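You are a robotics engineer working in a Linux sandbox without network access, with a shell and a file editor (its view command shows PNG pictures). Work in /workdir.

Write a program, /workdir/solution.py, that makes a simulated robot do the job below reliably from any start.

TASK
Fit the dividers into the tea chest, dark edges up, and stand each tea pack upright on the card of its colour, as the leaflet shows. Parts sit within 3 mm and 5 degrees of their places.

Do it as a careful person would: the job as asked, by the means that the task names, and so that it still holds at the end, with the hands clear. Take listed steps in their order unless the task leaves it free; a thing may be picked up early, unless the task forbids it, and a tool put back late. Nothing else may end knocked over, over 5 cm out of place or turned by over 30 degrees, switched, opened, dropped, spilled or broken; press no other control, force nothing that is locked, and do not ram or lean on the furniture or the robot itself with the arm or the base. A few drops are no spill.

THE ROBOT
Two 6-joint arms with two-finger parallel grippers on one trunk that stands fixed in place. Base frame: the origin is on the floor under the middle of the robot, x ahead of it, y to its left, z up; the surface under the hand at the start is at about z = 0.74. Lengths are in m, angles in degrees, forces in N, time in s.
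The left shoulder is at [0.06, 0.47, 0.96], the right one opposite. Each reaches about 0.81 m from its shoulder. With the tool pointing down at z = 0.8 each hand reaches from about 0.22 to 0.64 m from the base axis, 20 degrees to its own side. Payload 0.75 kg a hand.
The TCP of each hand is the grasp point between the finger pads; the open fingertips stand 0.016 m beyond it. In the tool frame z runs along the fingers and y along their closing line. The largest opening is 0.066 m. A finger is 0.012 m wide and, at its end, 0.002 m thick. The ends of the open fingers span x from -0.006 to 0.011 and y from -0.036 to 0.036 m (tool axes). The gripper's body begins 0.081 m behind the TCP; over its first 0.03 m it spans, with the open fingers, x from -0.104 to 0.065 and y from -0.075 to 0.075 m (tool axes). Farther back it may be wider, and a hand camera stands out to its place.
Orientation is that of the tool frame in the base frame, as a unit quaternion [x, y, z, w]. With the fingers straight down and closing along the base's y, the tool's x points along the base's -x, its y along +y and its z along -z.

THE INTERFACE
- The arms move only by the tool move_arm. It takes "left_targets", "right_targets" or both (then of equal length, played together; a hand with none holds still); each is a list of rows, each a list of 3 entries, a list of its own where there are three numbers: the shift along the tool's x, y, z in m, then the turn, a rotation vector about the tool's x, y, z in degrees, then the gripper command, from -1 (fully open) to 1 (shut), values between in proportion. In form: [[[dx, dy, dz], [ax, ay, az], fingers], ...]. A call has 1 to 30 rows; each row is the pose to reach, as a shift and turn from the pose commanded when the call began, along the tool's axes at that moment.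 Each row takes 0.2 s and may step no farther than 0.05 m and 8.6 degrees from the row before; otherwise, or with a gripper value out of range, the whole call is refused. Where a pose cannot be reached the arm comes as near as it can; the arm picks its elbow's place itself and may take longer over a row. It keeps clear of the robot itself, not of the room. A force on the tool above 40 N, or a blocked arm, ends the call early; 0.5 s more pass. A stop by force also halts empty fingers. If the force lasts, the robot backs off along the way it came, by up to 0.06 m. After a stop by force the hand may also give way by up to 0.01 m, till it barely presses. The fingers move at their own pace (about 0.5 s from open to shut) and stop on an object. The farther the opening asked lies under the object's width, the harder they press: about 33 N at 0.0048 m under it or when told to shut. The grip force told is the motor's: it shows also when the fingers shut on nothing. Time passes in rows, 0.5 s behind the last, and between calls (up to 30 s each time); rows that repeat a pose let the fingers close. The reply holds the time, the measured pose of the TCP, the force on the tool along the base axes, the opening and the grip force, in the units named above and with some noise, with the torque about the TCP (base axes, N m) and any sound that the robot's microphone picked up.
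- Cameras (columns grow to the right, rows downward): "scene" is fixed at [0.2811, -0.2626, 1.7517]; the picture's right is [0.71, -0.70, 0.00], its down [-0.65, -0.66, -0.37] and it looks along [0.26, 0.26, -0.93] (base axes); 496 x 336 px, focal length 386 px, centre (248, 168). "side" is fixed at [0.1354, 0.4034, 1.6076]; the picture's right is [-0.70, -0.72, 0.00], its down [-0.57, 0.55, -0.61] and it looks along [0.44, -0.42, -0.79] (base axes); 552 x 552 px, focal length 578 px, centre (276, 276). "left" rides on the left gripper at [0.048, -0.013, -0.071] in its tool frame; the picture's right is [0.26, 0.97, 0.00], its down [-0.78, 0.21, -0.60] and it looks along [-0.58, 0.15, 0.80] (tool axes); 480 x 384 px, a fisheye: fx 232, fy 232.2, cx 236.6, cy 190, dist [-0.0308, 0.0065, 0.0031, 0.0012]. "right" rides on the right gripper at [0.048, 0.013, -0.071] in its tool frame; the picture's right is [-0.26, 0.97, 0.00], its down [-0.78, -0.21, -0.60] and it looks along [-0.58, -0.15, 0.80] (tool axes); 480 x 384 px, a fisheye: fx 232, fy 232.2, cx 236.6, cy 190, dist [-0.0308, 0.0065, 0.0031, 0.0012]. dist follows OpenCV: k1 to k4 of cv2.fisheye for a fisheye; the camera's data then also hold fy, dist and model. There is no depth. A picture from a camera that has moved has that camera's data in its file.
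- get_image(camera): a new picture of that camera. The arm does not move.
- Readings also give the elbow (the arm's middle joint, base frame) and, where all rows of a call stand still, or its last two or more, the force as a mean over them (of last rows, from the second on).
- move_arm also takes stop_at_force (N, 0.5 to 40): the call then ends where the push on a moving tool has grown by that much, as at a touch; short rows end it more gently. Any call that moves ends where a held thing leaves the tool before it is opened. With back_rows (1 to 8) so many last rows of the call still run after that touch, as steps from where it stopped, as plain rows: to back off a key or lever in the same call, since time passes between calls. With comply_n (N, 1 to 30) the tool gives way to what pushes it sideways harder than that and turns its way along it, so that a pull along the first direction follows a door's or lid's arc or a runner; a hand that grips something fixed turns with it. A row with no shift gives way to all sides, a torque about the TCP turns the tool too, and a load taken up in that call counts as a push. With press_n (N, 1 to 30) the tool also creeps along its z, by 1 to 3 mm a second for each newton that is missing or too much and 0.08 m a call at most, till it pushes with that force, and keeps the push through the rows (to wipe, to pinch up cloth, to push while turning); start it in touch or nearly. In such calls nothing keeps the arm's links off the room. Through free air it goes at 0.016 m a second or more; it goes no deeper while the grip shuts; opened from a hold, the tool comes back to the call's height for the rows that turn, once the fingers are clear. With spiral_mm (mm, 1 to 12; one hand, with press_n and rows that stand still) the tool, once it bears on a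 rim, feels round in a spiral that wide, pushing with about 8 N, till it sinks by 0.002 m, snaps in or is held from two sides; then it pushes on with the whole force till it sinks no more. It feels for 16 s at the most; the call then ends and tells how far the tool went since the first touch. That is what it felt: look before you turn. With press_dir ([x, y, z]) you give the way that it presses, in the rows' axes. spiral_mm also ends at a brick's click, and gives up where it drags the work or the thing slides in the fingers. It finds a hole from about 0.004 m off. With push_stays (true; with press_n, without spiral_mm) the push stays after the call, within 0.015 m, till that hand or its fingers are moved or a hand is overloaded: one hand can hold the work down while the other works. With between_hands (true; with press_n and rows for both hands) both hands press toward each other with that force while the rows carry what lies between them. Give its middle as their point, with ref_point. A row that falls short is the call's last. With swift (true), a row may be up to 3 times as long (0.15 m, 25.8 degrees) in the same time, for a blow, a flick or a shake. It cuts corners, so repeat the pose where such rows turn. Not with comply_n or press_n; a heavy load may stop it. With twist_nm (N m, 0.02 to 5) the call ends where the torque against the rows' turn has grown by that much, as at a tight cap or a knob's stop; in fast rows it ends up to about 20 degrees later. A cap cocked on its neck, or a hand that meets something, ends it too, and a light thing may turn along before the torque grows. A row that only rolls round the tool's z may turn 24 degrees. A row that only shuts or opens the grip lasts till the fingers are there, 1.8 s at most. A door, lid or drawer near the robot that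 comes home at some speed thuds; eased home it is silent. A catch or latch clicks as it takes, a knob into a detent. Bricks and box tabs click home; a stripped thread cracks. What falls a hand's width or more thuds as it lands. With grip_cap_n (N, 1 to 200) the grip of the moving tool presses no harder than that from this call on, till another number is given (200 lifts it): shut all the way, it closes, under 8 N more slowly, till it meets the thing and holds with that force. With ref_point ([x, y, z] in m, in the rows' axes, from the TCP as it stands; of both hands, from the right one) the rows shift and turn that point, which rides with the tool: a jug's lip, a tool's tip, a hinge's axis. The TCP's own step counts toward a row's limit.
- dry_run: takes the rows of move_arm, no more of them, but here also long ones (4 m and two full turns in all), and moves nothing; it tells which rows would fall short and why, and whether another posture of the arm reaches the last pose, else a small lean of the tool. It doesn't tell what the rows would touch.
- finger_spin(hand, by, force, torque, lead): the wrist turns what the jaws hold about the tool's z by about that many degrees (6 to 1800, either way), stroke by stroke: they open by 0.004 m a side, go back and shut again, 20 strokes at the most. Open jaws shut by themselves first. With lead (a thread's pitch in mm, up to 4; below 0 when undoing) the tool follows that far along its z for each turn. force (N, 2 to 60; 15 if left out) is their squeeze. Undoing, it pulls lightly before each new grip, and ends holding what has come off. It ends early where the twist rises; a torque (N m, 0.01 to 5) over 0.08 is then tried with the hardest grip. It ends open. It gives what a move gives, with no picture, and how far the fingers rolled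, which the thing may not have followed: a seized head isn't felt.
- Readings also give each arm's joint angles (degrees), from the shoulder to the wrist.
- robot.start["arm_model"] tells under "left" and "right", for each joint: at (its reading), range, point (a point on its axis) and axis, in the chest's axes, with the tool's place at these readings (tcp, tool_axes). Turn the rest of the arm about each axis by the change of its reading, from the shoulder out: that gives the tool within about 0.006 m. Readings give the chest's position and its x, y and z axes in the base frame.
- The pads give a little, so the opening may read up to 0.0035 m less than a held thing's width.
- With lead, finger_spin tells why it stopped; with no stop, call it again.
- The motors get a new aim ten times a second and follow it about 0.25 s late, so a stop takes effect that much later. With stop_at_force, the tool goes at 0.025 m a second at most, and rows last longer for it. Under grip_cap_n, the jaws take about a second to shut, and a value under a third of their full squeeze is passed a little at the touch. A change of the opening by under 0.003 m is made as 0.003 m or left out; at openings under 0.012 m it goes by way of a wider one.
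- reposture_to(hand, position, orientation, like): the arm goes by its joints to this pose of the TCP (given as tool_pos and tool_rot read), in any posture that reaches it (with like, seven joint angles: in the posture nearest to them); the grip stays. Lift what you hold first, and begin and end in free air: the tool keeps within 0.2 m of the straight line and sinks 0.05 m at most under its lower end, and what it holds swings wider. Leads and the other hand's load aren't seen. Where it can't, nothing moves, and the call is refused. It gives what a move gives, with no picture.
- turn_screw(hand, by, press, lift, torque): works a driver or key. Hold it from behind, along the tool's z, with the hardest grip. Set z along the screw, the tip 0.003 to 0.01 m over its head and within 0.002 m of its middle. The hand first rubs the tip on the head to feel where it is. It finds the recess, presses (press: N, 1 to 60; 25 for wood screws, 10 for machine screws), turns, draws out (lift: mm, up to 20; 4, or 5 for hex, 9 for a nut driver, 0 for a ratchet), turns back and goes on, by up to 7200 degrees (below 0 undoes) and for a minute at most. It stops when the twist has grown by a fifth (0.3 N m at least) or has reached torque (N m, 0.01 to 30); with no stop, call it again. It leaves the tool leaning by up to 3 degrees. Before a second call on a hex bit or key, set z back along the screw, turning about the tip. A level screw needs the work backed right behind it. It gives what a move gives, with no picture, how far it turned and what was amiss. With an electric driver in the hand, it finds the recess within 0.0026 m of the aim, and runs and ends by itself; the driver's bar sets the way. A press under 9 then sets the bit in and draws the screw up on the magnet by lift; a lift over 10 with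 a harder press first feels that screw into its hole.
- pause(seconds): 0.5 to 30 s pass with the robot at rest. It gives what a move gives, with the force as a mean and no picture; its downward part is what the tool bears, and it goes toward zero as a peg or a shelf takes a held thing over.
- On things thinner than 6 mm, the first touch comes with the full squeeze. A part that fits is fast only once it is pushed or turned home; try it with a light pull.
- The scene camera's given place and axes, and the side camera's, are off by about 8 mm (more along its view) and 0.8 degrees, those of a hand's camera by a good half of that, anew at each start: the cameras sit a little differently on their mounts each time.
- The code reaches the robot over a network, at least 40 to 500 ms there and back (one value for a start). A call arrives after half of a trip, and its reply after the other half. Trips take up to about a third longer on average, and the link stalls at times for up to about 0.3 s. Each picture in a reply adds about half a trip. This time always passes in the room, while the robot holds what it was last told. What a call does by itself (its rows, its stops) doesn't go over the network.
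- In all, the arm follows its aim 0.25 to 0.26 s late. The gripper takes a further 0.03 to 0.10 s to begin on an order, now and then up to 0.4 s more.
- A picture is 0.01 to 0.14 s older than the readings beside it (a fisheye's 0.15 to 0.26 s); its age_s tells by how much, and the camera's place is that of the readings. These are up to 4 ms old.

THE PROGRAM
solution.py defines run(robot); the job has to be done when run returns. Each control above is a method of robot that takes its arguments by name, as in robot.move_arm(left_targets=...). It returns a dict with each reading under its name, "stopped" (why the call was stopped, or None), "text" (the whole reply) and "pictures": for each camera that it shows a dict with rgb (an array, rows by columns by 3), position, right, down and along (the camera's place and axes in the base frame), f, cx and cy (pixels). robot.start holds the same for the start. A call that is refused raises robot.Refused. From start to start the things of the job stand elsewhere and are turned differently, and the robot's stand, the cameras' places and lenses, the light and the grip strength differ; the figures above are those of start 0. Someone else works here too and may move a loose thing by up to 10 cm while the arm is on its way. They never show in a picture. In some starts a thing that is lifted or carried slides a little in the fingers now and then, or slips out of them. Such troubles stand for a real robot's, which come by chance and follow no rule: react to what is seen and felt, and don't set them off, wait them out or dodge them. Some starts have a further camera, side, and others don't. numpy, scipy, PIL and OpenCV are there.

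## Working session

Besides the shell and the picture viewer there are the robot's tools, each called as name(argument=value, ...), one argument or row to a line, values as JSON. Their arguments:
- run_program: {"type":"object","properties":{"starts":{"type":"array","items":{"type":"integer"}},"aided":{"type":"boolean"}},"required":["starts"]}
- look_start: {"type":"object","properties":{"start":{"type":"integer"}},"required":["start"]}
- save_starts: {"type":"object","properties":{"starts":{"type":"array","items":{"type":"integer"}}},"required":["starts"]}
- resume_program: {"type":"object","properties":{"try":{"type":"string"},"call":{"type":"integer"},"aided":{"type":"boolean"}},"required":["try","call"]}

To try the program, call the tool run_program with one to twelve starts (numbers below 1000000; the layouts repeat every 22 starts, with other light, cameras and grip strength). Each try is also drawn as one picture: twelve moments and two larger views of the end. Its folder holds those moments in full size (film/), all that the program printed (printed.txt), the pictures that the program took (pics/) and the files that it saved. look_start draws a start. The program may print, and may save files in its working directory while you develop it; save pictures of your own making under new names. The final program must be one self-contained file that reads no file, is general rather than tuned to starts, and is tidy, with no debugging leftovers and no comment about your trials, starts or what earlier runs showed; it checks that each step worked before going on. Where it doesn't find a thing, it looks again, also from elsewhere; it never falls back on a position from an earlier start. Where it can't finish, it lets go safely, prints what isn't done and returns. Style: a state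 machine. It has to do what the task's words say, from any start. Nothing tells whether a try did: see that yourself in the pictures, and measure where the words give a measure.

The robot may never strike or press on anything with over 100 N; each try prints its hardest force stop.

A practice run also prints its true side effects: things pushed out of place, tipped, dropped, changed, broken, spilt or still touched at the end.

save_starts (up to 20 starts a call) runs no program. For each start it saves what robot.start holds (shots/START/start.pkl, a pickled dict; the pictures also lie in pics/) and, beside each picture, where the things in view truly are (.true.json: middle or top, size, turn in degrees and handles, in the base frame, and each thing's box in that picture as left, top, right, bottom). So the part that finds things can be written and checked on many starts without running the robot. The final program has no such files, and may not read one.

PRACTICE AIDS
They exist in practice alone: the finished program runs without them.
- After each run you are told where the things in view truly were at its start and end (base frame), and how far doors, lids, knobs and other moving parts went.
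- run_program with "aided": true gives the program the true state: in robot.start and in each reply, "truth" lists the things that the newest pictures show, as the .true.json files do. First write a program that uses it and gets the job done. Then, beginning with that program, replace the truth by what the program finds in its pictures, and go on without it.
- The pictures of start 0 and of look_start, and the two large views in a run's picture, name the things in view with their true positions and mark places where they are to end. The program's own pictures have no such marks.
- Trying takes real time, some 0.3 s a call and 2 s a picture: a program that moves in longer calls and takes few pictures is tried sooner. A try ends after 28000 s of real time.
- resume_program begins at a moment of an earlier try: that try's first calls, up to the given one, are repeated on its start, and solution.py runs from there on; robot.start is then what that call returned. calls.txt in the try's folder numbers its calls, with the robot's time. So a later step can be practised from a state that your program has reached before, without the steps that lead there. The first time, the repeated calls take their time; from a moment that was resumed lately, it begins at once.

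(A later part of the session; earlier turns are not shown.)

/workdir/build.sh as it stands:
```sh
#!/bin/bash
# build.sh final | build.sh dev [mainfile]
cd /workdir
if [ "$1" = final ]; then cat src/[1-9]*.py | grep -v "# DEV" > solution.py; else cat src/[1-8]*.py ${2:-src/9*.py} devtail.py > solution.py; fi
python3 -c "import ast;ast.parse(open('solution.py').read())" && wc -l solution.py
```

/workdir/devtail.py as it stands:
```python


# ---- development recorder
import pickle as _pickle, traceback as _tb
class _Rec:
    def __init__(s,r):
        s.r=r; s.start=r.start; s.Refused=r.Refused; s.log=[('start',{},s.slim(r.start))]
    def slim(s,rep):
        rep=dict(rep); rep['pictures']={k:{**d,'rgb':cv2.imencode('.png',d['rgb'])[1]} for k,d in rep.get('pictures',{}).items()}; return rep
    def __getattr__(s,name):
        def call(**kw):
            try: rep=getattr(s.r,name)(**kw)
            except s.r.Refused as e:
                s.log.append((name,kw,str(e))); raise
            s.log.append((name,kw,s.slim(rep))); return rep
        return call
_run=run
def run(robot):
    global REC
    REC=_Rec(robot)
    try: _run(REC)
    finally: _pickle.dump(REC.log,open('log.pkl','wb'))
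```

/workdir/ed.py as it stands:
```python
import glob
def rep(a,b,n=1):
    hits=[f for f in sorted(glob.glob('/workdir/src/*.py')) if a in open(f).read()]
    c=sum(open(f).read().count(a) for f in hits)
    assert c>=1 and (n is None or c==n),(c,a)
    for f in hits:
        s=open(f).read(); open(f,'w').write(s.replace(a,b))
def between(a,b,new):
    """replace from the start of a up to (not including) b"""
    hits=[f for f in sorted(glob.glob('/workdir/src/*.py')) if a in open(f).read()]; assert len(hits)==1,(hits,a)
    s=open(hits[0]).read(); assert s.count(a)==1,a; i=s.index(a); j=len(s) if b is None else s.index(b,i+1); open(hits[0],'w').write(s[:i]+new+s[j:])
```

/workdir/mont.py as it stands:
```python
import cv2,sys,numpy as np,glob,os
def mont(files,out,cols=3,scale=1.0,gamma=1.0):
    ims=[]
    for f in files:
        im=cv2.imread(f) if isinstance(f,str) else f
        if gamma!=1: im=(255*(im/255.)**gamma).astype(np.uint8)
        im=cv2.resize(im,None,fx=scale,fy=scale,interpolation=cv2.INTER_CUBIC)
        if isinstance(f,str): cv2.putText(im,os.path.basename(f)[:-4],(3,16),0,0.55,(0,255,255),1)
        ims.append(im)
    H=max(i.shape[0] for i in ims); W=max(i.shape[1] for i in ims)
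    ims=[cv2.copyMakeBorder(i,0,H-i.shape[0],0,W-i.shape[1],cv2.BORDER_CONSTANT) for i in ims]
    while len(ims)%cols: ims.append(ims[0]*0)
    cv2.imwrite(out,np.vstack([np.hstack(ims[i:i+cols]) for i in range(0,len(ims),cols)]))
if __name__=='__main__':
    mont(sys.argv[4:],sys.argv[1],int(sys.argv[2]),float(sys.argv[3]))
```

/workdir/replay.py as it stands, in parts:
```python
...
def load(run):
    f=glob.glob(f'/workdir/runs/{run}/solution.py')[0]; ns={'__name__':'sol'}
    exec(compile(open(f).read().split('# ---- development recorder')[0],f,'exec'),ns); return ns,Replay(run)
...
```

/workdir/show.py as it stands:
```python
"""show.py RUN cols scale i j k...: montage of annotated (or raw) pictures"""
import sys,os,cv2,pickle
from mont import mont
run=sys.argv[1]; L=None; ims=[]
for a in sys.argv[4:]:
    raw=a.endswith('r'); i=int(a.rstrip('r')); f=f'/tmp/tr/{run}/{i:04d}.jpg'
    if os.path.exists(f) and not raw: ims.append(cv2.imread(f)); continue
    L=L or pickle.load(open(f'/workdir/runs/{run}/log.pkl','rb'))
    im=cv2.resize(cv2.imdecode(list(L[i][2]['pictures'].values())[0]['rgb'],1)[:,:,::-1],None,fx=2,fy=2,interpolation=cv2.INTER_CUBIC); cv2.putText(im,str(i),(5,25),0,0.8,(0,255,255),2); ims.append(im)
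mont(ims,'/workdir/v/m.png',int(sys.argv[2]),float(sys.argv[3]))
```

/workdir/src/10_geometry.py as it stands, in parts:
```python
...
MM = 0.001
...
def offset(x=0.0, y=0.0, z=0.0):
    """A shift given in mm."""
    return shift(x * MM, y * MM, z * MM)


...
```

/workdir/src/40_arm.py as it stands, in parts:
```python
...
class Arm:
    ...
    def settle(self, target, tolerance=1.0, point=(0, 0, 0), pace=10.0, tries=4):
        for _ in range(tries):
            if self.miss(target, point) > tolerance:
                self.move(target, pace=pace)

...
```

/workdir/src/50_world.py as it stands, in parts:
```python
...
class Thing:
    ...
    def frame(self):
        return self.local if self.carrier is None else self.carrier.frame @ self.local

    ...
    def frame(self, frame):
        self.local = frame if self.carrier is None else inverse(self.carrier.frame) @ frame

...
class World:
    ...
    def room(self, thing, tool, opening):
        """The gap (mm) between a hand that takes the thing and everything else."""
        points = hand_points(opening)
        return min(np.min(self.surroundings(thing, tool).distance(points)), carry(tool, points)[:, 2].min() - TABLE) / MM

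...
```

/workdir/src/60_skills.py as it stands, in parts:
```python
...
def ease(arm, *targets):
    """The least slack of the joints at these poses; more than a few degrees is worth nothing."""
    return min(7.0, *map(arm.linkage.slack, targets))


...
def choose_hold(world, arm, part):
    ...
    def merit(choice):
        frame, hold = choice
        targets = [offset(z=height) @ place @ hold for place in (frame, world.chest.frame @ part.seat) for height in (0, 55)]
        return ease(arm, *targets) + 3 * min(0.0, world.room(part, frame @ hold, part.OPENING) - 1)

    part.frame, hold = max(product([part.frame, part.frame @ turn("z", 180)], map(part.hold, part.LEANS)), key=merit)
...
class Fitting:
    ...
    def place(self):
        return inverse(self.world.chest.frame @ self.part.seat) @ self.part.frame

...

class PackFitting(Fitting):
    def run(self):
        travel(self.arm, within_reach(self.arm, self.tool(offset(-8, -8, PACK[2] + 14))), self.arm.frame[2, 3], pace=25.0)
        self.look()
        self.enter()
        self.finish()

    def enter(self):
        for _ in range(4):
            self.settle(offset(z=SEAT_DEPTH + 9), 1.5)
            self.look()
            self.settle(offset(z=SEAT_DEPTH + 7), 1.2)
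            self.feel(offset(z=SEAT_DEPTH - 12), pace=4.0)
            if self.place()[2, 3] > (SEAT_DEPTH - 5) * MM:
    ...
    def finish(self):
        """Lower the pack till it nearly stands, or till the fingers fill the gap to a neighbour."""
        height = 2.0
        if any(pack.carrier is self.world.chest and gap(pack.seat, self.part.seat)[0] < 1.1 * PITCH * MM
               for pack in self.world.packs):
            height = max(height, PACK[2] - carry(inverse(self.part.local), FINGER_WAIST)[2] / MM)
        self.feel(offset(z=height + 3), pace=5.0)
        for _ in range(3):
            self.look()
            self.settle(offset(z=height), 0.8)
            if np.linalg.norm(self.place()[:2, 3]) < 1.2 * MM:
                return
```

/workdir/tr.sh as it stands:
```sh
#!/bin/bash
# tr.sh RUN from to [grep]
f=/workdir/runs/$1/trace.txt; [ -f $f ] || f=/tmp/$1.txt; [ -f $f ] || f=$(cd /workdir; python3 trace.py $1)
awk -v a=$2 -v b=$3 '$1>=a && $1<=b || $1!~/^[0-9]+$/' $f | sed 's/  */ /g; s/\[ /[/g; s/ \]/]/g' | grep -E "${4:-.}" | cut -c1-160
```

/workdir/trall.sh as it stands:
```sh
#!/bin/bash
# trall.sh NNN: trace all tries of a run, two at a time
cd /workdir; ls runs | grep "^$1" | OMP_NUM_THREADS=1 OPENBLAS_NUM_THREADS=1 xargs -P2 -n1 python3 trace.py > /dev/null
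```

run_program(
  starts=[7,9],
  aided=true,
)

```text
start 7: the program ran to its end; ended at 705 s after 504 calls; force stops 0; side effects: none; picture: runs/019_start7/film.png
truly, at the start (base frame, m): long divider middle [0.696, 0.295, 0.773], turned -100.0 degrees; short divider middle [0.518, 0.327, 0.773], turned -100.0 degrees; short divider middle [0.578, 0.317, 0.773], turned -100.0 degrees; short divider middle [0.637, 0.306, 0.773], turned -100.0 degrees; black tea pack middle [0.507, -0.354, 0.785], turned -99.0 degrees; blue tea pack middle [0.436, -0.174, 0.785], turned -103.0 degrees; green tea pack middle [0.622, -0.291, 0.785], turned -103.0 degrees; yellow tea pack middle [0.407, -0.335, 0.785], turned -100.0 degrees; red tea pack middle [0.537, -0.192, 0.785], turned -102.0 degrees; orange tea pack middle [0.637, -0.21, 0.785], turned -101.0 degrees; purple tea pack middle [0.422, -0.255, 0.785], turned -98.0 degrees; white tea pack middle [0.496, -0.276, 0.785], turned 18.0 degrees; tea chest middle [0.53, 0.025, 0.77], turned -100.0 degrees; divider holder middle [0.607, 0.311, 0.753], turned -100.0 degrees; divider tray middle [0.627, 0.308, 0.746], turned -100.0 degrees
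truly, at the end (base frame, m): long divider middle [0.529, 0.027, 0.774], turned -82.0 degrees; short divider middle [0.523, 0.075, 0.774], turned 8.0 degrees; short divider middle [0.536, -0.02, 0.774], turned 8.0 degrees; short divider middle [0.53, 0.028, 0.774], turned 8.0 degrees; black tea pack middle [0.557, 0.105, 0.792], turned 98.0 degrees; blue tea pack middle [0.564, 0.057, 0.792], turned -82.0 degrees; green tea pack middle [0.57, 0.01, 0.792], turned -81.0 degrees; yellow tea pack middle [0.577, -0.037, 0.792], turned -82.0 degrees; red tea pack middle [0.48, 0.094, 0.792], turned -82.0 degrees; orange tea pack middle [0.489, 0.047, 0.792], turned -82.0 degrees; purple tea pack middle [0.493, -0.001, 0.792], turned -82.0 degrees; white tea pack middle [0.5, -0.048, 0.792], turned 98.0 degrees; raisin box middle [0.217, -0.726, 0.75], turned -12.0 degrees; cocoa drink box middle [0.094, -0.704, 0.757], turned -8.0 degrees; cheese pack middle [0.33, -0.746, 0.75], turned -9.0 degrees
long divider [ 1.  -0.2  0.1]
short divider [ 0.8 -0.6 -0.5]
short divider [ 0.2 -0.8 -1. ]
short divider [ 0.8 -0.8 -0.8]
black pack [-2.1 -0.5 -0.1]
black pack [-1.   0.7 -0.2]
blue pack [-0.4  0.  -0. ]
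green pack [-1.3  0.4 -0.1]
yellow pack [-0.7  0.5 -0.1]
red pack [-0.9  0.8 -0.1]
orange pack [ 0.3 -0.5  0.2]
purple pack [-1.8 -1.3 -0.1]
purple pack [-0.9  1.9 -0.1]
purple pack [-1.4  0.2 -0.1]
white pack [-1.9  0.5  0.2]
white pack [-1.   0.7  0.2]
inspect black [-2.   0.9 -0.3]
inspect blue [-1.6  0.8 -0. ]
inspect red [-0.7  0.6 -0.2]
inspect orange [1.  1.3 0.1]
inspect green [-1.9  0.6 -0.1]
inspect yellow [-0.7  1.1  0.1]
inspect purple [-1.   0.6 -0. ]
inspect white [-0.8  1.2  0.4]

start 9: the program ran to its end; ended at 693 s after 410 calls; force stops 0; side effects: none; picture: runs/019_start9/film.png
truly, at the start (base frame, m): long divider middle [0.635, 0.322, 0.773], turned -94.0 degrees; short divider middle [0.455, 0.333, 0.773], turned -94.0 degrees; short divider middle [0.515, 0.329, 0.773], turned -94.0 degrees; short divider middle [0.575, 0.326, 0.773], turned -94.0 degrees; black tea pack middle [0.536, -0.364, 0.785], turned -92.0 degrees; blue tea pack middle [0.442, -0.195, 0.785], turned -96.0 degrees; green tea pack middle [0.642, -0.287, 0.785], turned -96.0 degrees; yellow tea pack middle [0.434, -0.359, 0.785], turned -93.0 degrees; red tea pack middle [0.544, -0.2, 0.785], turned -95.0 degrees; orange tea pack middle [0.646, -0.205, 0.785], turned -94.0 degrees; purple tea pack middle [0.438, -0.277, 0.785], turned -91.0 degrees; white tea pack middle [0.559, -0.303, 0.785], turned 85.0 degrees; divider holder middle [0.545, 0.328, 0.753], turned -94.0 degrees; divider tray middle [0.565, 0.326, 0.746], turned -94.0 degrees; tea chest middle [0.509, 0.015, 0.77], turned -93.0 degrees; tea tray middle [0.54, -0.282, 0.746], turned -93.0 degrees
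truly, at the end (base frame, m): long divider middle [0.503, 0.013, 0.774], turned -78.0 degrees; short divider middle [0.493, 0.06, 0.774], turned 12.0 degrees; short divider middle [0.513, -0.034, 0.774], turned 12.0 degrees; short divider middle [0.504, 0.013, 0.774], turned 12.0 degrees; black tea pack middle [0.525, 0.091, 0.792], turned -78.0 degrees; blue tea pack middle [0.535, 0.044, 0.792], turned -79.0 degrees; green tea pack middle [0.546, -0.001, 0.792], turned -78.0 degrees; yellow tea pack middle [0.556, -0.049, 0.792], turned -78.0 degrees; red tea pack middle [0.449, 0.076, 0.792], turned -78.0 degrees; orange tea pack middle [0.46, 0.029, 0.792], turned -78.0 degrees; purple tea pack middle [0.469, -0.017, 0.792], turned -78.0 degrees; white tea pack middle [0.479, -0.064, 0.792], turned 102.0 degrees; cocoa drink box middle [0.171, -0.765, 0.757], turned -1.0 degrees; raisin box middle [0.296, -0.771, 0.75], turned -5.0 degrees; cheese pack middle [0.411, -0.777, 0.75], turned -2.0 degrees; breakfast tray middle [0.491, 0.786, 0.749], turned -93.0 degrees
long divider [ 0.1 -0.4  0.2]
short divider [ 0.8 -0.6 -0.3]
short divider [ 0.7 -0.4 -0.4]
short divider [ 0.6 -0.1 -0.4]
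black pack [-1.3 -0.1 -0.3]
blue pack [-1.4 -0.3 -0.1]
green pack [ 0.2  0.7 -0.2]
yellow pack [-0.2  0.4 -0.3]
red pack [-0.1  0.5 -0.1]
orange pack [-0.1  0.6 -0. ]
purple pack [-1.1  0.5 -0.1]
white pack [-1.5  0.8 -0.1]
white pack [-0.1  0.8  0. ]
inspect black [-2.  -0.1 -0.4]
inspect blue [-2.2 -0.  -0.1]
inspect red [-0.2  0.4 -0.2]
inspect orange [-0.7  0.6  0. ]
inspect green [-0.5  2.1 -0.2]
inspect yellow [-0.   2.2 -0.1]
inspect purple [-1.5  1.5 -0.1]
inspect white [-0.1  1.  -0. ]
```

```bash
cd /workdir && python3 - <<'E'
import json,glob,numpy as np
for s in range(22):
    T={}
    for f in glob.glob(f'shots/{s}/pics/*.true.json'):
        d=json.load(open(f)); d=d if isinstance(d,list) else d.get('things',d)
        for t in d: T[t['name']]=t
    if 'tea chest' in T:
        c=T['tea chest']['yaw']; print(s,[ (n[:3],int((t['yaw']-c+180)%360-180)) for n,t in T.items() if 'tea pack' in n and abs((t['yaw']-c+180)%360-180)>8])
E
./trall.sh 019; python3 cmp.py 019_start7 019_start9; grep -E "STATE|PRINT" runs/019_start9/trace.txt | grep -E "pick_part (orange|green)|inspect"
```

```text
0 [('whi', -11)]
1 []
2 [('whi', 144)]
4 []
5 []
6 []
7 [('whi', 118)]
8 []
9 [('whi', 178)]
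10 [('whi', -15)]
11 []
12 [('whi', -74)]
13 []
15 [('whi', -171)]
16 [('whi', -11)]
17 [('whi', 176)]
18 []
19 []
20 []
21 [('whi', 15)]
019_start7 bla[-1.1  0.8] blu[-0.6 -0.1] gre[-1.9  0.7] yel[-1.2  0.8] red[-1.2  0.5] ora[1.  0.9] pur[-1.4  0.4] whi[-1.2  1. ]
019_start9 bla[-2.1 -0.2] blu[-1.8 -0.3] gre[-0.2  1.4] yel[-0.4  0.8] red[-0.9  0.5] ora[-0.1  0.3] pur[-1.1  1.3] whi[-0.3  1.2]
vision-truth, truth: mean [ 0.2 -0.2 -0.9  0.6] sd [0.3 0.4 0.8 0.5]
 237 STATE pick_part green pack t=410
 306 STATE pick_part orange pack t=520
 394 STATE inspect None t=655
 396 PRINT inspect black [-2.  -0.1 -0.4]
 396 PRINT inspect blue [-2.2 -0.  -0.1]
 396 PRINT inspect red [-0.2  0.4 -0.2]
 396 PRINT inspect orange [-0.7  0.6  0. ]
 398 PRINT inspect green [-0.5  2.1 -0.2]
 398 PRINT inspect yellow [-0.   2.2 -0.1]
 398 PRINT inspect purple [-1.5  1.5 -0.1]
 398 PRINT inspect white [-0.1  1.  -0. ]
```

```bash
cd /workdir && ./tr.sh 019_start9 0 60 "fit chest|fit white|fit orange|bias" | head -30; python3 show.py 019_start9 2 0.8 10r 18r 396r 398r
```

```text
 10 fit chest q=0.60 n=555 d= [14.5 -12.8 11.8] [-0.7 -3.13 4.37]
 10 fit chest q=0.60 n=555 d= [14.5 -12.8 11.8] [-0.7 -3.13 4.37]
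 10 fit chest q=0.97 n=444 d= [-32.1 7.8 10.2] [-0.92 -3.36 -1.73]
 12 fit chest q=0.87 n=636 d= [-7.7 -7. -4.8] [-0.6 0.1 0.36]
 14 fit chest q=0.96 n=682 d= [14.9 -7.6 -2.2] [-0.4 -0.71 -1.18]
 16 fit chest q=0.85 n=656 d= [-9.7 -3.6 -8.1] [-0.1 0.23 0.12]
 27 fit chest q=0.93 n=519 d= [-6.8 6.5 3.] [1.04 5.64 -1.3]
 29 fit chest q=0.89 n=610 d= [5.4 -0.7 6.] [0.04 -0.18 0.27]
 31 fit chest q=0.87 n=675 d= [-5.7 -6.4 -2.6] [-0.45 0.01 -0.55]
 33 fit chest q=0.89 n=682 d= [5. -0. 4.6] [-0.14 -0.27 0.04]
 35 bias [array([0.83, -0.01, 0.62, -1.9 , -1.03, -1.]), array([-1.53, -0.12, 0.3 , 3.61, 1.04, 2.03])]
 35 fit orange pack q=0.24 n=58 d= [0.9 -3.2 -0.1] [0.18 0.06 -0.21]
 35 fit orange pack q=0.78 n=81 d= [23.9 -10.2 0.8] [0.09 0.08 -3.53]
 35 fit white pack q=0.95 n=153 d= [-0.3 -0.1 1.8] [-0.27 -0.39 3.87]
 49 fit chest q=0.92 n=557 d= [1.1 -0.6 -0.3] [-0.05 -0.21 0.04]
 53 fit chest q=0.84 n=395 d= [-0.6 0.3 0.] [-0.15 -0.12 -0.05]
 55 fit chest q=0.86 n=320 d= [-0.4 0.4 0.3] [-0.16 -0.13 -0.03]
```

View /workdir/v/m.png

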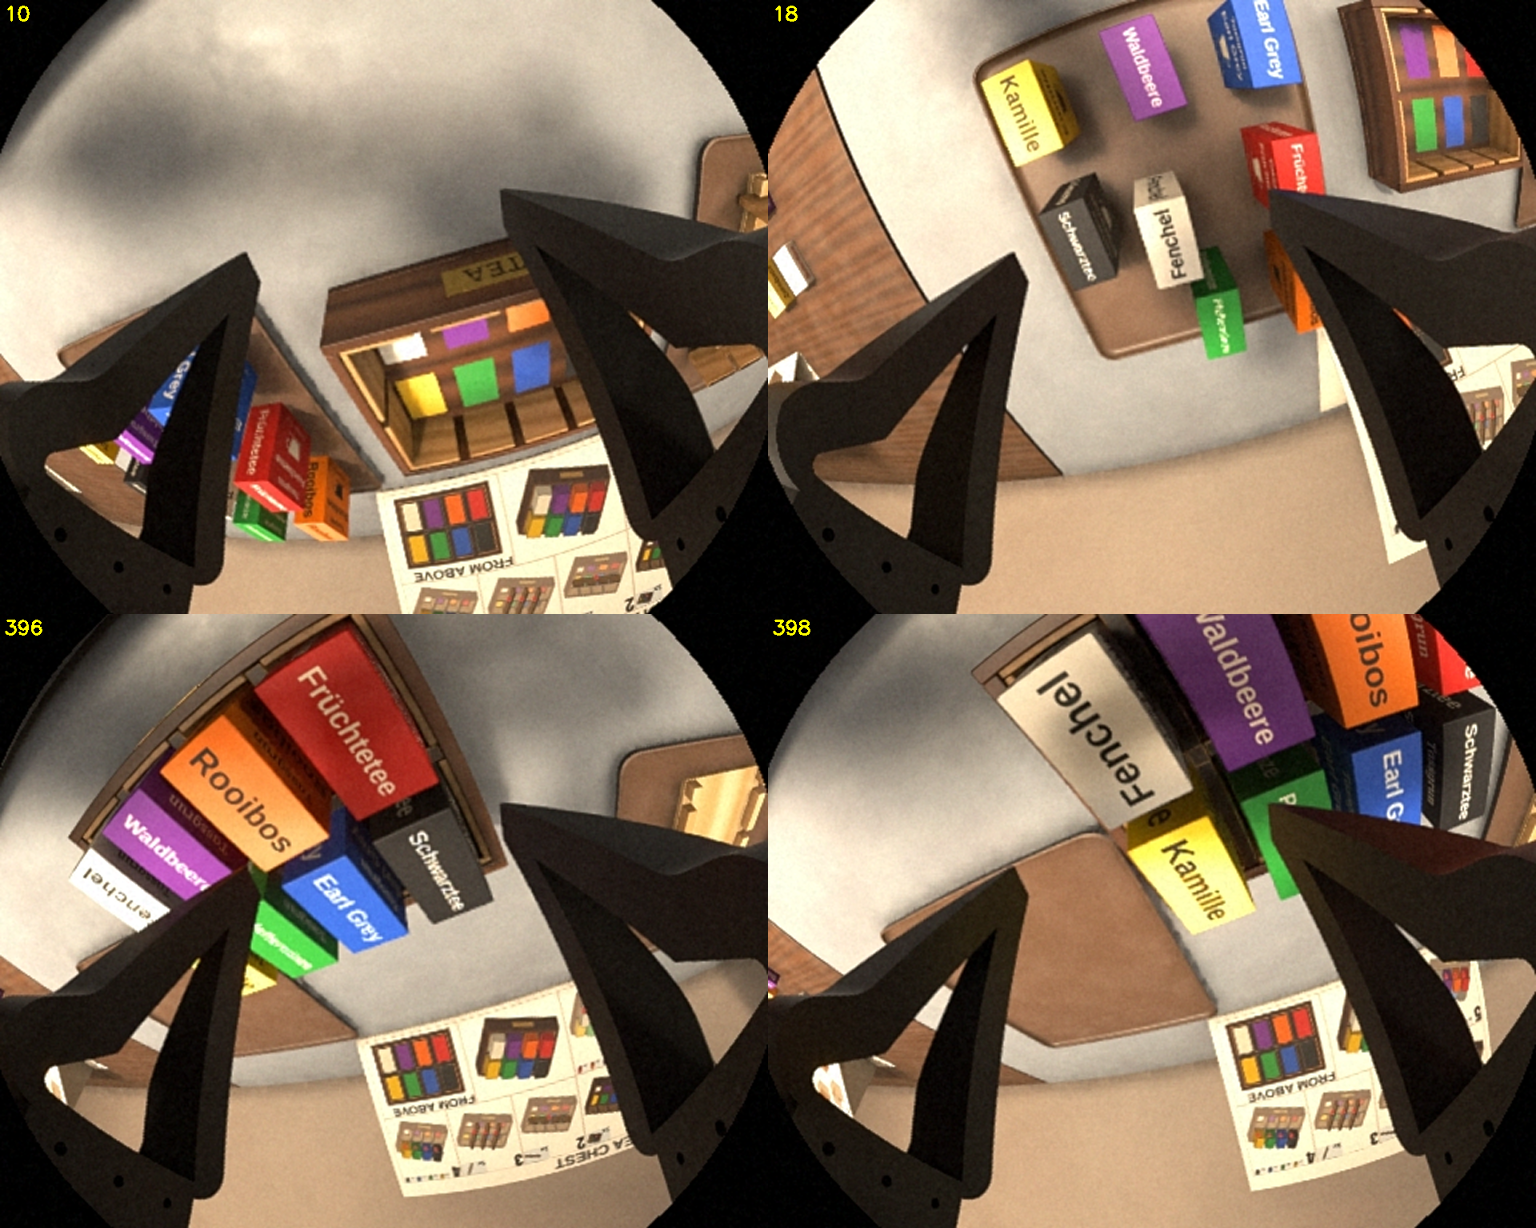

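```bash
cd /workdir && for r in 019_start7 019_start9; do grep -B2 -A12 "grip (39" runs/$r/trace.txt | grep -E "SEEN|at \[|PRINT" | sed 's/  */ /g; s/\[ /[/g; s/ \]/]/g; s/move r .* w=/w=/' | cut -c1-110; done
```

```text
 223 w=34.0 F=[-0.8, -0.3, -0.7] at [0.1 0.9 2.6] [0.11 0.09 0.07]
 224 w=34.0 F=[2.1, 5.2, -2.1] at [-0.3 -0.1 0.7] [-0.01 0. 0.02]
 228 PRINT black pack [-2.1 -0.5 -0.1]
 251 w=34.0 F=[0.0, -1.4, -1.2] at [-0.3 -0.8 2.2] [-0.14 0.12 -0.06]
 252 w=34.0 F=[-0.1, -1.7, -0.1] at [0.4 1.1 2.4] [0.33 -0.02 -0.05]
 256 PRINT black pack [-1. 0.7 -0.2]
 279 w=34.0 F=[-0.3, 0.4, -0.2] at [0.4 0.9 7.3] [0.16 -0.07 0.05]
 280 w=34.0 F=[2.3, 3.2, -0.3] at [-0.1 -0.2 5.8] [-0.07 -0.05 0.03]
 284 PRINT blue pack [-0.4 0. -0.]
 303 SEEN [0.6 0.6 15.2] [-0.06 -0.13 0.42]
 304 w=34.0 F=[0.8, 0.1, 0.0] at [0.3 0.4 11.8] [-0.11 0.08 -0.05]
 308 PRINT green pack [-1.3 0.4 -0.1]
 334 SEEN [0.5 0.4 9.8] [0.05 -0.16 -0.12]
 338 PRINT yellow pack [-0.7 0.5 -0.1]
 355 SEEN [1.5 -0.3 5.] [-0.45 -0.58 -0.21]
 356 w=34.0 F=[1.8, 5.2, -1.8] at [-0.3 0.5 1.2] [0.09 0.08 -0.12]
 360 PRINT red pack [-0.9 0.8 -0.1]
 378 SEEN [1.2 0.5 15.3] [0.14 -0.14 0.07]
 379 w=34.0 F=[0.4, -0.9, 0.9] at [0.5 -0.1 11.4] [-0.09 -0.02 0.1]
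 383 PRINT orange pack [0.3 -0.5 0.2]
 411 w=33.7 F=[1.1, 3.7, -1.6] at [0.3 -1.1 7.2] [-0.09 -0.09 0.04]
 412 w=33.7 F=[-1.0, -2.3, 0.0] at [0.3 -0.6 7.3] [-0.08 -0.09 -0.07]
 416 PRINT purple pack [-1.8 -1.3 -0.1]
 427 w=33.8 F=[-1.5, -1.9, -0.7] at [-0.7 -0.5 1.2] [-0.17 0.14 0.12]
 428 w=33.8 F=[0.1, 1.7, -1.5] at [-0.4 0.6 1.7] [0.06 0.02 0.14]
 432 PRINT purple pack [-0.9 1.9 -0.1]
 444 SEEN [1.5 -0.9 2.] [-0.36 -0.5 -0.07]
 445 w=33.8 F=[1.0, 2.3, -0.7] at [0.2 -0.1 1.7] [0.05 0.16 -0.05]
 449 PRINT purple pack [-1.4 0.2 -0.1]
 467 SEEN [1.2 0.4 14.2] [-0.14 -0.95 0.07]
 468 w=34.2 F=[-1.5, -2.9, -0.6] at [-0.4 0.1 10.4] [-0.21 0.07 0.1]
 472 PRINT white pack [-1.9 0.5 0.2]
 483 w=34.0 F=[0.4, 0.9, -0.5] at [-0.1 0.8 1.9] [0.11 0.01 -0.12]
 484 w=34.0 F=[0.5, 1.7, -1.5] at [-0.2 0.5 1.9] [-0.02 0.02 -0.01]
 488 PRINT white pack [-1. 0.7 0.2]
 490 PRINT inspect black [-2. 0.9 -0.3]
 206 w=33.9 F=[-2.0, -3.5, -0.6] at [0.3 1.7 5.] [0.23 0.18 -0.14]
 207 w=33.9 F=[2.7, 4.2, -0.6] at [-0.7 -0.3 1.4] [-0.13 0.29 -0.12]
 211 PRINT black pack [-1.3 -0.1 -0.3]
 232 SEEN [-1. -0.7 8.3] [-0.3 0.36 -0.04]
 233 w=33.9 F=[0.3, 2.6, -1.0] at [-0.6 -0.2 8.4] [-0.08 0.17 -0.13]
 237 PRINT blue pack [-1.4 -0.3 -0.1]
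 258 SEEN [0.8 1.4 13.8] [0.03 0.07 -0.06]
 259 w=33.9 F=[-0.3, 1.4, 0.1] at [0.2 0.4 10.9] [0.23 -0.03 -0.13]
 263 PRINT green pack [0.2 0.7 -0.2]
 280 SEEN [1.1 0.1 11.4] [-0.18 -0.3 -0.01]
 281 w=33.9 F=[0.8, 1.0, 0.9] at [0.2 -0.2 8.9] [-0.06 -0.34 -0.01]
 285 PRINT yellow pack [-0.2 0.4 -0.3]
 301 SEEN [0.7 2.1 5.9] [0.62 -0.35 -0.09]
 302 w=33.9 F=[-2.1, -3.6, -0.6] at [0.1 0.2 1.8] [0.13 -0.19 0.06]
 306 PRINT red pack [-0.1 0.5 -0.1]
 326 w=33.9 F=[0.8, 1.4, 0.1] at [-0.8 1.4 15.8] [0.1 0.01 0.06]
 327 w=33.9 F=[0.4, 1.1, -0.3] at [-0. 0. 13.5] [0.02 0.11 -0.09]
 331 PRINT orange pack [-0.1 0.6 -0.]
 348 w=33.6 F=[0.5, -0.9, 0.0] at [-0.7 -1.3 8.1] [-0.19 0.17 -0.11]
 349 w=33.6 F=[0.5, 0.1, -1.2] at [0.1 0.7 10.4] [-0.06 0.18 -0.07]
 353 PRINT purple pack [-1.1 0.5 -0.1]
 374 w=33.9 F=[-0.7, -1.2, 0.8] at [-1. -2.2 9.7] [-0.5 0.22 -0.11]
 375 w=33.9 F=[1.1, -0.2, -1.9] at [-0.4 -0.3 11.3] [-0.05 0.1 0.15]
 379 PRINT white pack [-1.5 0.8 -0.1]
 389 SEEN [-0.8 -1.8 3.1] [-0.57 -0.44 -0.33]
 390 w=33.9 F=[-0.9, -1.1, 1.0] at [0.6 -0.1 1.2] [0.05 -0.34 0.03]
 394 PRINT white pack [-0.1 0.8 0.]
 396 PRINT inspect black [-2. -0.1 -0.4]
```

```bash
cd /workdir && cat > e1.py <<'E'
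from ed import *
rep("class PackFitting(Fitting):\n",'class PackFitting(Fitting):\n    """A pack goes straight down. It drifts a little as the fingers open, so it is aimed off by that much."""\n\n    AIM = offset(0.7, -0.4)\n\n')
rep('''            self.settle(offset(z=height), 0.8)
            if np.linalg.norm(self.place()[:2, 3]) < 1.2 * MM:''','''            self.settle(self.AIM @ offset(z=height), 0.8)
            if np.linalg.norm((self.place() - self.AIM)[:2, 3]) < 1.2 * MM:''')
rep('''        return ease(arm, *targets) + 3 * min(0.0, world.room(part, frame @ hold, part.OPENING) - 1)
''','''        cramp = min(0.0, world.room(part, frame @ hold, part.OPENING) - 1)
        return ease(arm, *targets) + 2 * cramp - 4 * (frame[0, 0] < 0)
''')
E
python3 e1.py && ./build.sh dev; ./tr.sh 019_start7 190 212 "STATE|move" | head -8
```

```text
1528 solution.py
 190 move l [369. 361. 761.] err [3. -1.2 3.6] [-0.3 -0.9 0.5] w=25.5 F=[0.2, 0.1, -0.9]
 191 move l [369. 361. 761.] err [-0.1 0.1 -2.1] [-0. 0.1 0.1] w=25.5 F=[-1.9, 0.5, 0.5]
 193 move l [366. 362. 759.] err [2.6 -1.4 2.6] [-0.1 -0.5 -0.1] w=25.5 F=[1.8, -0.5, -0.9]
 194 move l [366. 362. 759.] err [-0.1 -0.1 -0.9] [-0.1 -0.1 -0.3] w=25.5 F=[0.8, 0.5, 1.0]
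 199 move l [470. 336. 829.] err [-1. 0.8 -1.4] [0. 0.1 -0.1] w=30.3 F=[0.7, -0.4, -1.0]
 200 STATE fit_packs None t=310
 200 STATE pick_part black pack t=310
 201 move l [469. 337. 930.] err [-0.2 0.6 -0.1] [0.1 -0.1 0.1] w=30.3 F=[-0.2, -1.0, -0.6]
```

run_program(
  starts=[10,11,12,13,14,15,16,17,18,19,20,21],
  aided=true,
)

```text
start 10: the program ran to its end; ended at 652 s after 450 calls; force stops 0; side effects: none; picture: runs/020_start10/film.png
truly, at the start (base frame, m): long divider middle [0.63, 0.312, 0.773], turned -87.0 degrees; short divider middle [0.45, 0.303, 0.773], turned -87.0 degrees; short divider middle [0.51, 0.306, 0.773], turned -87.0 degrees; short divider middle [0.57, 0.309, 0.773], turned -87.0 degrees; black tea pack middle [0.593, -0.363, 0.785], turned -86.0 degrees; blue tea pack middle [0.483, -0.204, 0.785], turned -90.0 degrees; green tea pack middle [0.691, -0.276, 0.785], turned -90.0 degrees; yellow tea pack middle [0.491, -0.368, 0.785], turned -87.0 degrees; red tea pack middle [0.585, -0.199, 0.785], turned -89.0 degrees; orange tea pack middle [0.687, -0.194, 0.785], turned -88.0 degrees; purple tea pack middle [0.487, -0.286, 0.785], turned -85.0 degrees; white tea pack middle [0.6, -0.274, 0.785], turned -102.0 degrees; cocoa drink box middle [0.269, -0.797, 0.757], turned 5.0 degrees; raisin box middle [0.394, -0.791, 0.75], turned 1.0 degrees; cheese pack middle [0.509, -0.785, 0.75], turned 4.0 degrees; tea chest middle [0.53, 0.012, 0.77], turned -87.0 degrees
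truly, at the end (base frame, m): long divider middle [0.529, 0.005, 0.774], turned -80.0 degrees; short divider middle [0.52, 0.053, 0.774], turned 10.0 degrees; short divider middle [0.537, -0.042, 0.774], turned 10.0 degrees; short divider middle [0.528, 0.006, 0.774], turned 10.0 degrees; black tea pack middle [0.554, 0.083, 0.792], turned -80.0 degrees; blue tea pack middle [0.562, 0.036, 0.792], turned -80.0 degrees; green tea pack middle [0.57, -0.012, 0.792], turned -80.0 degrees; yellow tea pack middle [0.578, -0.059, 0.792], turned -81.0 degrees; red tea pack middle [0.477, 0.07, 0.792], turned -80.0 degrees; orange tea pack middle [0.486, 0.022, 0.792], turned -80.0 degrees; purple tea pack middle [0.493, -0.024, 0.792], turned -79.0 degrees; white tea pack middle [0.502, -0.073, 0.792], turned -80.0 degrees; cocoa drink box middle [0.269, -0.797, 0.757], turned 5.0 degrees; raisin box middle [0.394, -0.791, 0.75], turned 1.0 degrees; breakfast tray middle [0.437, 0.778, 0.749], turned -87.0 degrees; cheese pack middle [0.509, -0.785, 0.75], turned 4.0 degrees
long divider [0.5 0.7 0.5]
short divider [ 0.4  0.4 -0.3]
short divider [ 0.5 -0.6 -0.2]
pick_part: the left arm stopped: stopped in row 5 (left hand): the held thing left the tool; the commanded pose is now the measured one
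short divider [ 0.6  0.6 -0.4]
black pack [-0.7 -0.2  0. ]
blue pack [-0.6 -1.5 -0. ]
green pack [-0.7  0.1 -0.1]
yellow pack [-0.7  0.1 -0.2]
red pack [-0.8 -0.4  0.1]
orange pack [-0.1 -0.4 -0.1]
purple pack [-1.  -0.  -0.1]
white pack [-0.6 -0.2  0.1]
inspect black [-1.5  0.3  0. ]
inspect blue [-1.   0.4  0. ]
inspect red [-0.3  0.1 -0.1]
inspect orange [-0.  -0.2 -0. ]
inspect green [-0.9  0.1 -0. ]
inspect yellow [-0.9  0.  -0.1]
inspect purple [-0.6  1.1  0. ]
inspect white [-0.4 -0.1  0. ]

start 11: the program ran to its end; ended at 816 s after 496 calls; force stops 0; side effects: none; picture: runs/020_start11/film.png
truly, at the start (base frame, m): long divider middle [0.602, 0.33, 0.773], turned -87.0 degrees; short divider middle [0.422, 0.321, 0.773], turned -87.0 degrees; short divider middle [0.482, 0.324, 0.773], turned -87.0 degrees; short divider middle [0.542, 0.327, 0.773], turned -87.0 degrees; black tea pack middle [0.56, -0.344, 0.785], turned -87.0 degrees; blue tea pack middle [0.453, -0.183, 0.785], turned -91.0 degrees; green tea pack middle [0.659, -0.259, 0.785], turned -91.0 degrees; yellow tea pack middle [0.458, -0.347, 0.785], turned -88.0 degrees; red tea pack middle [0.555, -0.18, 0.785], turned -90.0 degrees; orange tea pack middle [0.657, -0.177, 0.785], turned -89.0 degrees; purple tea pack middle [0.455, -0.265, 0.785], turned -86.0 degrees; white tea pack middle [0.557, -0.262, 0.785], turned -85.0 degrees; raisin box middle [0.368, -0.773, 0.75], turned 1.0 degrees; cheese pack middle [0.483, -0.767, 0.75], turned 4.0 degrees; cocoa drink box middle [0.243, -0.78, 0.757], turned 5.0 degrees; tea chest middle [0.502, 0.03, 0.77], turned -87.0 degrees
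truly, at the end (base frame, m): long divider middle [0.497, 0.021, 0.774], turned -76.0 degrees; short divider middle [0.486, 0.067, 0.774], turned 14.0 degrees; short divider middle [0.509, -0.026, 0.774], turned 13.0 degrees; short divider middle [0.497, 0.021, 0.774], turned 14.0 degrees; black tea pack middle [0.517, 0.1, 0.792], turned -76.0 degrees; blue tea pack middle [0.53, 0.053, 0.792], turned -76.0 degrees; green tea pack middle [0.541, 0.006, 0.792], turned -76.0 degrees; yellow tea pack middle [0.551, -0.04, 0.792], turned -76.0 degrees; red tea pack middle [0.442, 0.081, 0.792], turned -76.0 degrees; orange tea pack middle [0.453, 0.035, 0.792], turned -76.0 degrees; purple tea pack middle [0.465, -0.011, 0.792], turned -77.0 degrees; white tea pack middle [0.475, -0.058, 0.792], turned -77.0 degrees; cocoa drink box middle [0.243, -0.78, 0.757], turned 5.0 degrees; raisin box middle [0.368, -0.773, 0.75], turned 1.0 degrees; breakfast tray middle [0.408, 0.796, 0.749], turned -87.0 degrees; cheese pack middle [0.483, -0.767, 0.75], turned 4.0 degrees
long divider [ 0.3 -0.1  0.2]
short divider [ 0.6  0.1 -0.3]
short divider [ 0.6 -0.2 -0.5]
short divider [ 0.4 -0.  -0.3]
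black pack [-0.8 -0.5 -0.1]
blue pack [ 0.9 -0.3  0.1]
green pack [-1.9 -0.4 -0.1]
green pack [-0.3 -0.3 -0.1]
yellow pack [-0.8  0.3 -0.1]
red pack [-0.4 -1.   0.2]
orange pack [-0.3 -0.1  0.1]
purple pack [-0.2  0.2  0. ]
white pack [-0.4 -0.1  0.2]
inspect black [-1.7  0.2 -0.2]
inspect blue [-0.1  0.2  0. ]
inspect red [ 0.1 -0.8  0.2]
inspect orange [-0.3  0.5  0.2]
inspect: the green pack is not in its place in the chest
inspect black [-1.3 -0.1 -0.1]
inspect blue [-0.   0.   0.1]
inspect red [ 0.1 -1.1  0.2]
inspect orange [-0.3  0.4  0.3]
inspect green [10.2 -3.6  0.6]
adjust_part: the green pack is not in its place in the chest
inspect black [-1.  -0.2 -0.1]
inspect blue [ 0.1 -0.1  0.1]
inspect red [ 0.4 -1.   0.1]
inspect orange [-0.3  0.4  0.3]
inspect green [ 9.2  0.4 -0.6]
adjust_part: the green pack is not in its place in the chest
inspect black [-1.2 -0.2 -0.1]
inspect blue [ 0.1 -0.1  0.1]
inspect red [ 0.2 -1.1  0.1]
inspect orange [-0.8  0.3  0.4]
inspect: the green pack is not in its place in the chest
inspect black [-1.  -0.2 -0. ]
inspect blue [ 0.2 -0.2  0.1]
inspect red [ 0.3 -1.   0.2]
inspect orange [-0.6  0.3  0.4]
inspect: the green pack is not in its place in the chest
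inspect black [-1.  -0.4 -0.1]
inspect blue [ 0.1 -0.1  0.2]
inspect red [ 0.1 -1.1  0.2]
inspect orange [-0.8  0.3  0.4]
inspect green [10.7 -1.2 -0.9]
inspect yellow [-0.9  1.5  0.1]
inspect purple [-0.2  1.   0.3]
inspect white [-0.3  0.3  0.2]

start 12: the program ran to its end; ended at 749 s after 487 calls; force stops 0; side effects: none; picture: runs/020_start12/film.png
truly, at the start (base frame, m): long divider middle [0.628, 0.264, 0.773], turned -93.0 degrees; short divider middle [0.448, 0.273, 0.773], turned -93.0 degrees; short divider middle [0.508, 0.27, 0.773], turned -93.0 degrees; short divider middle [0.568, 0.267, 0.773], turned -93.0 degrees; black tea pack middle [0.523, -0.404, 0.785], turned -92.0 degrees; blue tea pack middle [0.429, -0.235, 0.785], turned -96.0 degrees; green tea pack middle [0.629, -0.327, 0.785], turned -96.0 degrees; yellow tea pack middle [0.421, -0.399, 0.785], turned -93.0 degrees; red tea pack middle [0.531, -0.24, 0.785], turned -95.0 degrees; orange tea pack middle [0.633, -0.245, 0.785], turned -94.0 degrees; purple tea pack middle [0.425, -0.317, 0.785], turned -91.0 degrees; white tea pack middle [0.551, -0.334, 0.785], turned -167.0 degrees; tea chest middle [0.497, -0.025, 0.77], turned -93.0 degrees; divider holder middle [0.538, 0.268, 0.753], turned -93.0 degrees; divider tray middle [0.558, 0.267, 0.746], turned -93.0 degrees; tea tray middle [0.527, -0.322, 0.746], turned -93.0 degrees
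truly, at the end (base frame, m): long divider middle [0.497, -0.02, 0.774], turned 90.0 degrees; short divider middle [0.497, 0.027, 0.774], turned -180.0 degrees; short divider middle [0.497, -0.068, 0.774], turned -180.0 degrees; short divider middle [0.497, -0.021, 0.774], turned -180.0 degrees; black tea pack middle [0.535, 0.052, 0.792], turned -90.0 degrees; blue tea pack middle [0.537, 0.004, 0.792], turned -90.0 degrees; green tea pack middle [0.537, -0.044, 0.792], turned -90.0 degrees; yellow tea pack middle [0.536, -0.093, 0.792], turned -90.0 degrees; red tea pack middle [0.459, 0.051, 0.792], turned -90.0 degrees; orange tea pack middle [0.458, 0.003, 0.792], turned -90.0 degrees; purple tea pack middle [0.457, -0.045, 0.792], turned -90.0 degrees; white tea pack middle [0.459, -0.092, 0.792], turned -90.0 degrees; cocoa drink box middle [0.156, -0.803, 0.757], turned -1.0 degrees; raisin box middle [0.281, -0.81, 0.75], turned -5.0 degrees; cheese pack middle [0.396, -0.816, 0.75], turned -2.0 degrees; breakfast tray middle [0.483, 0.747, 0.749], turned -93.0 degrees
long divider [ 0.5 -0.2  0.4]
short divider [ 0.4 -0.6 -0.3]
short divider [ 0.6  0.5 -0.5]
pick_part: the left arm stopped: stopped in row 5 (left hand): the held thing left the tool; the commanded pose is now the measured one
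short divider [ 0.8 -0.7 -0.5]
black pack [-0.5 -1.9 -0.1]
black pack [-0.6 -0.4 -0.3]
blue pack [ 1.   0.  -0.2]
green pack [ 0.5 -0.8 -0.1]
yellow pack [ 0.2 -0.6  0.1]
red pack [ 0.9 -0.5 -0. ]
orange pack [-0.3 -0.7  0.2]
purple pack [-0.9 -0.6 -0.1]
white pack [0.8 0.1 0.2]
inspect black [-1.3  0.1 -0.4]
inspect blue [ 0.1  0.4 -0.1]
inspect red [ 0.9 -0.8  0. ]
inspect orange [-1.7 -0.4  0.5]
inspect green [-0.4  0.3 -0.2]
inspect yellow [-0.4 -0.3  0.4]
inspect purple [-0.9 -0.6  0.1]
inspect white [ 1.1 -0.1  0.2]

start 13: the program ran to its end; ended at 710 s after 451 calls; force stops 0; side effects: none; picture: runs/020_start13/film.png
truly, at the start (base frame, m): long divider middle [0.639, 0.325, 0.773], turned -90.0 degrees; short divider middle [0.459, 0.326, 0.773], turned -90.0 degrees; short divider middle [0.519, 0.326, 0.773], turned -90.0 degrees; short divider middle [0.579, 0.326, 0.773], turned -90.0 degrees; black tea pack middle [0.574, -0.383, 0.785], turned -89.0 degrees; blue tea pack middle [0.472, -0.219, 0.785], turned -93.0 degrees; green tea pack middle [0.676, -0.301, 0.785], turned -93.0 degrees; yellow tea pack middle [0.472, -0.383, 0.785], turned -90.0 degrees; red tea pack middle [0.574, -0.219, 0.785], turned -92.0 degrees; orange tea pack middle [0.676, -0.219, 0.785], turned -91.0 degrees; purple tea pack middle [0.472, -0.301, 0.785], turned -88.0 degrees; white tea pack middle [0.574, -0.301, 0.785], turned -87.0 degrees; tea chest middle [0.529, -0.006, 0.77], turned -90.0 degrees; divider holder middle [0.549, 0.326, 0.753], turned -90.0 degrees; divider tray middle [0.569, 0.326, 0.746], turned -90.0 degrees; tea tray middle [0.574, -0.301, 0.746], turned -90.0 degrees
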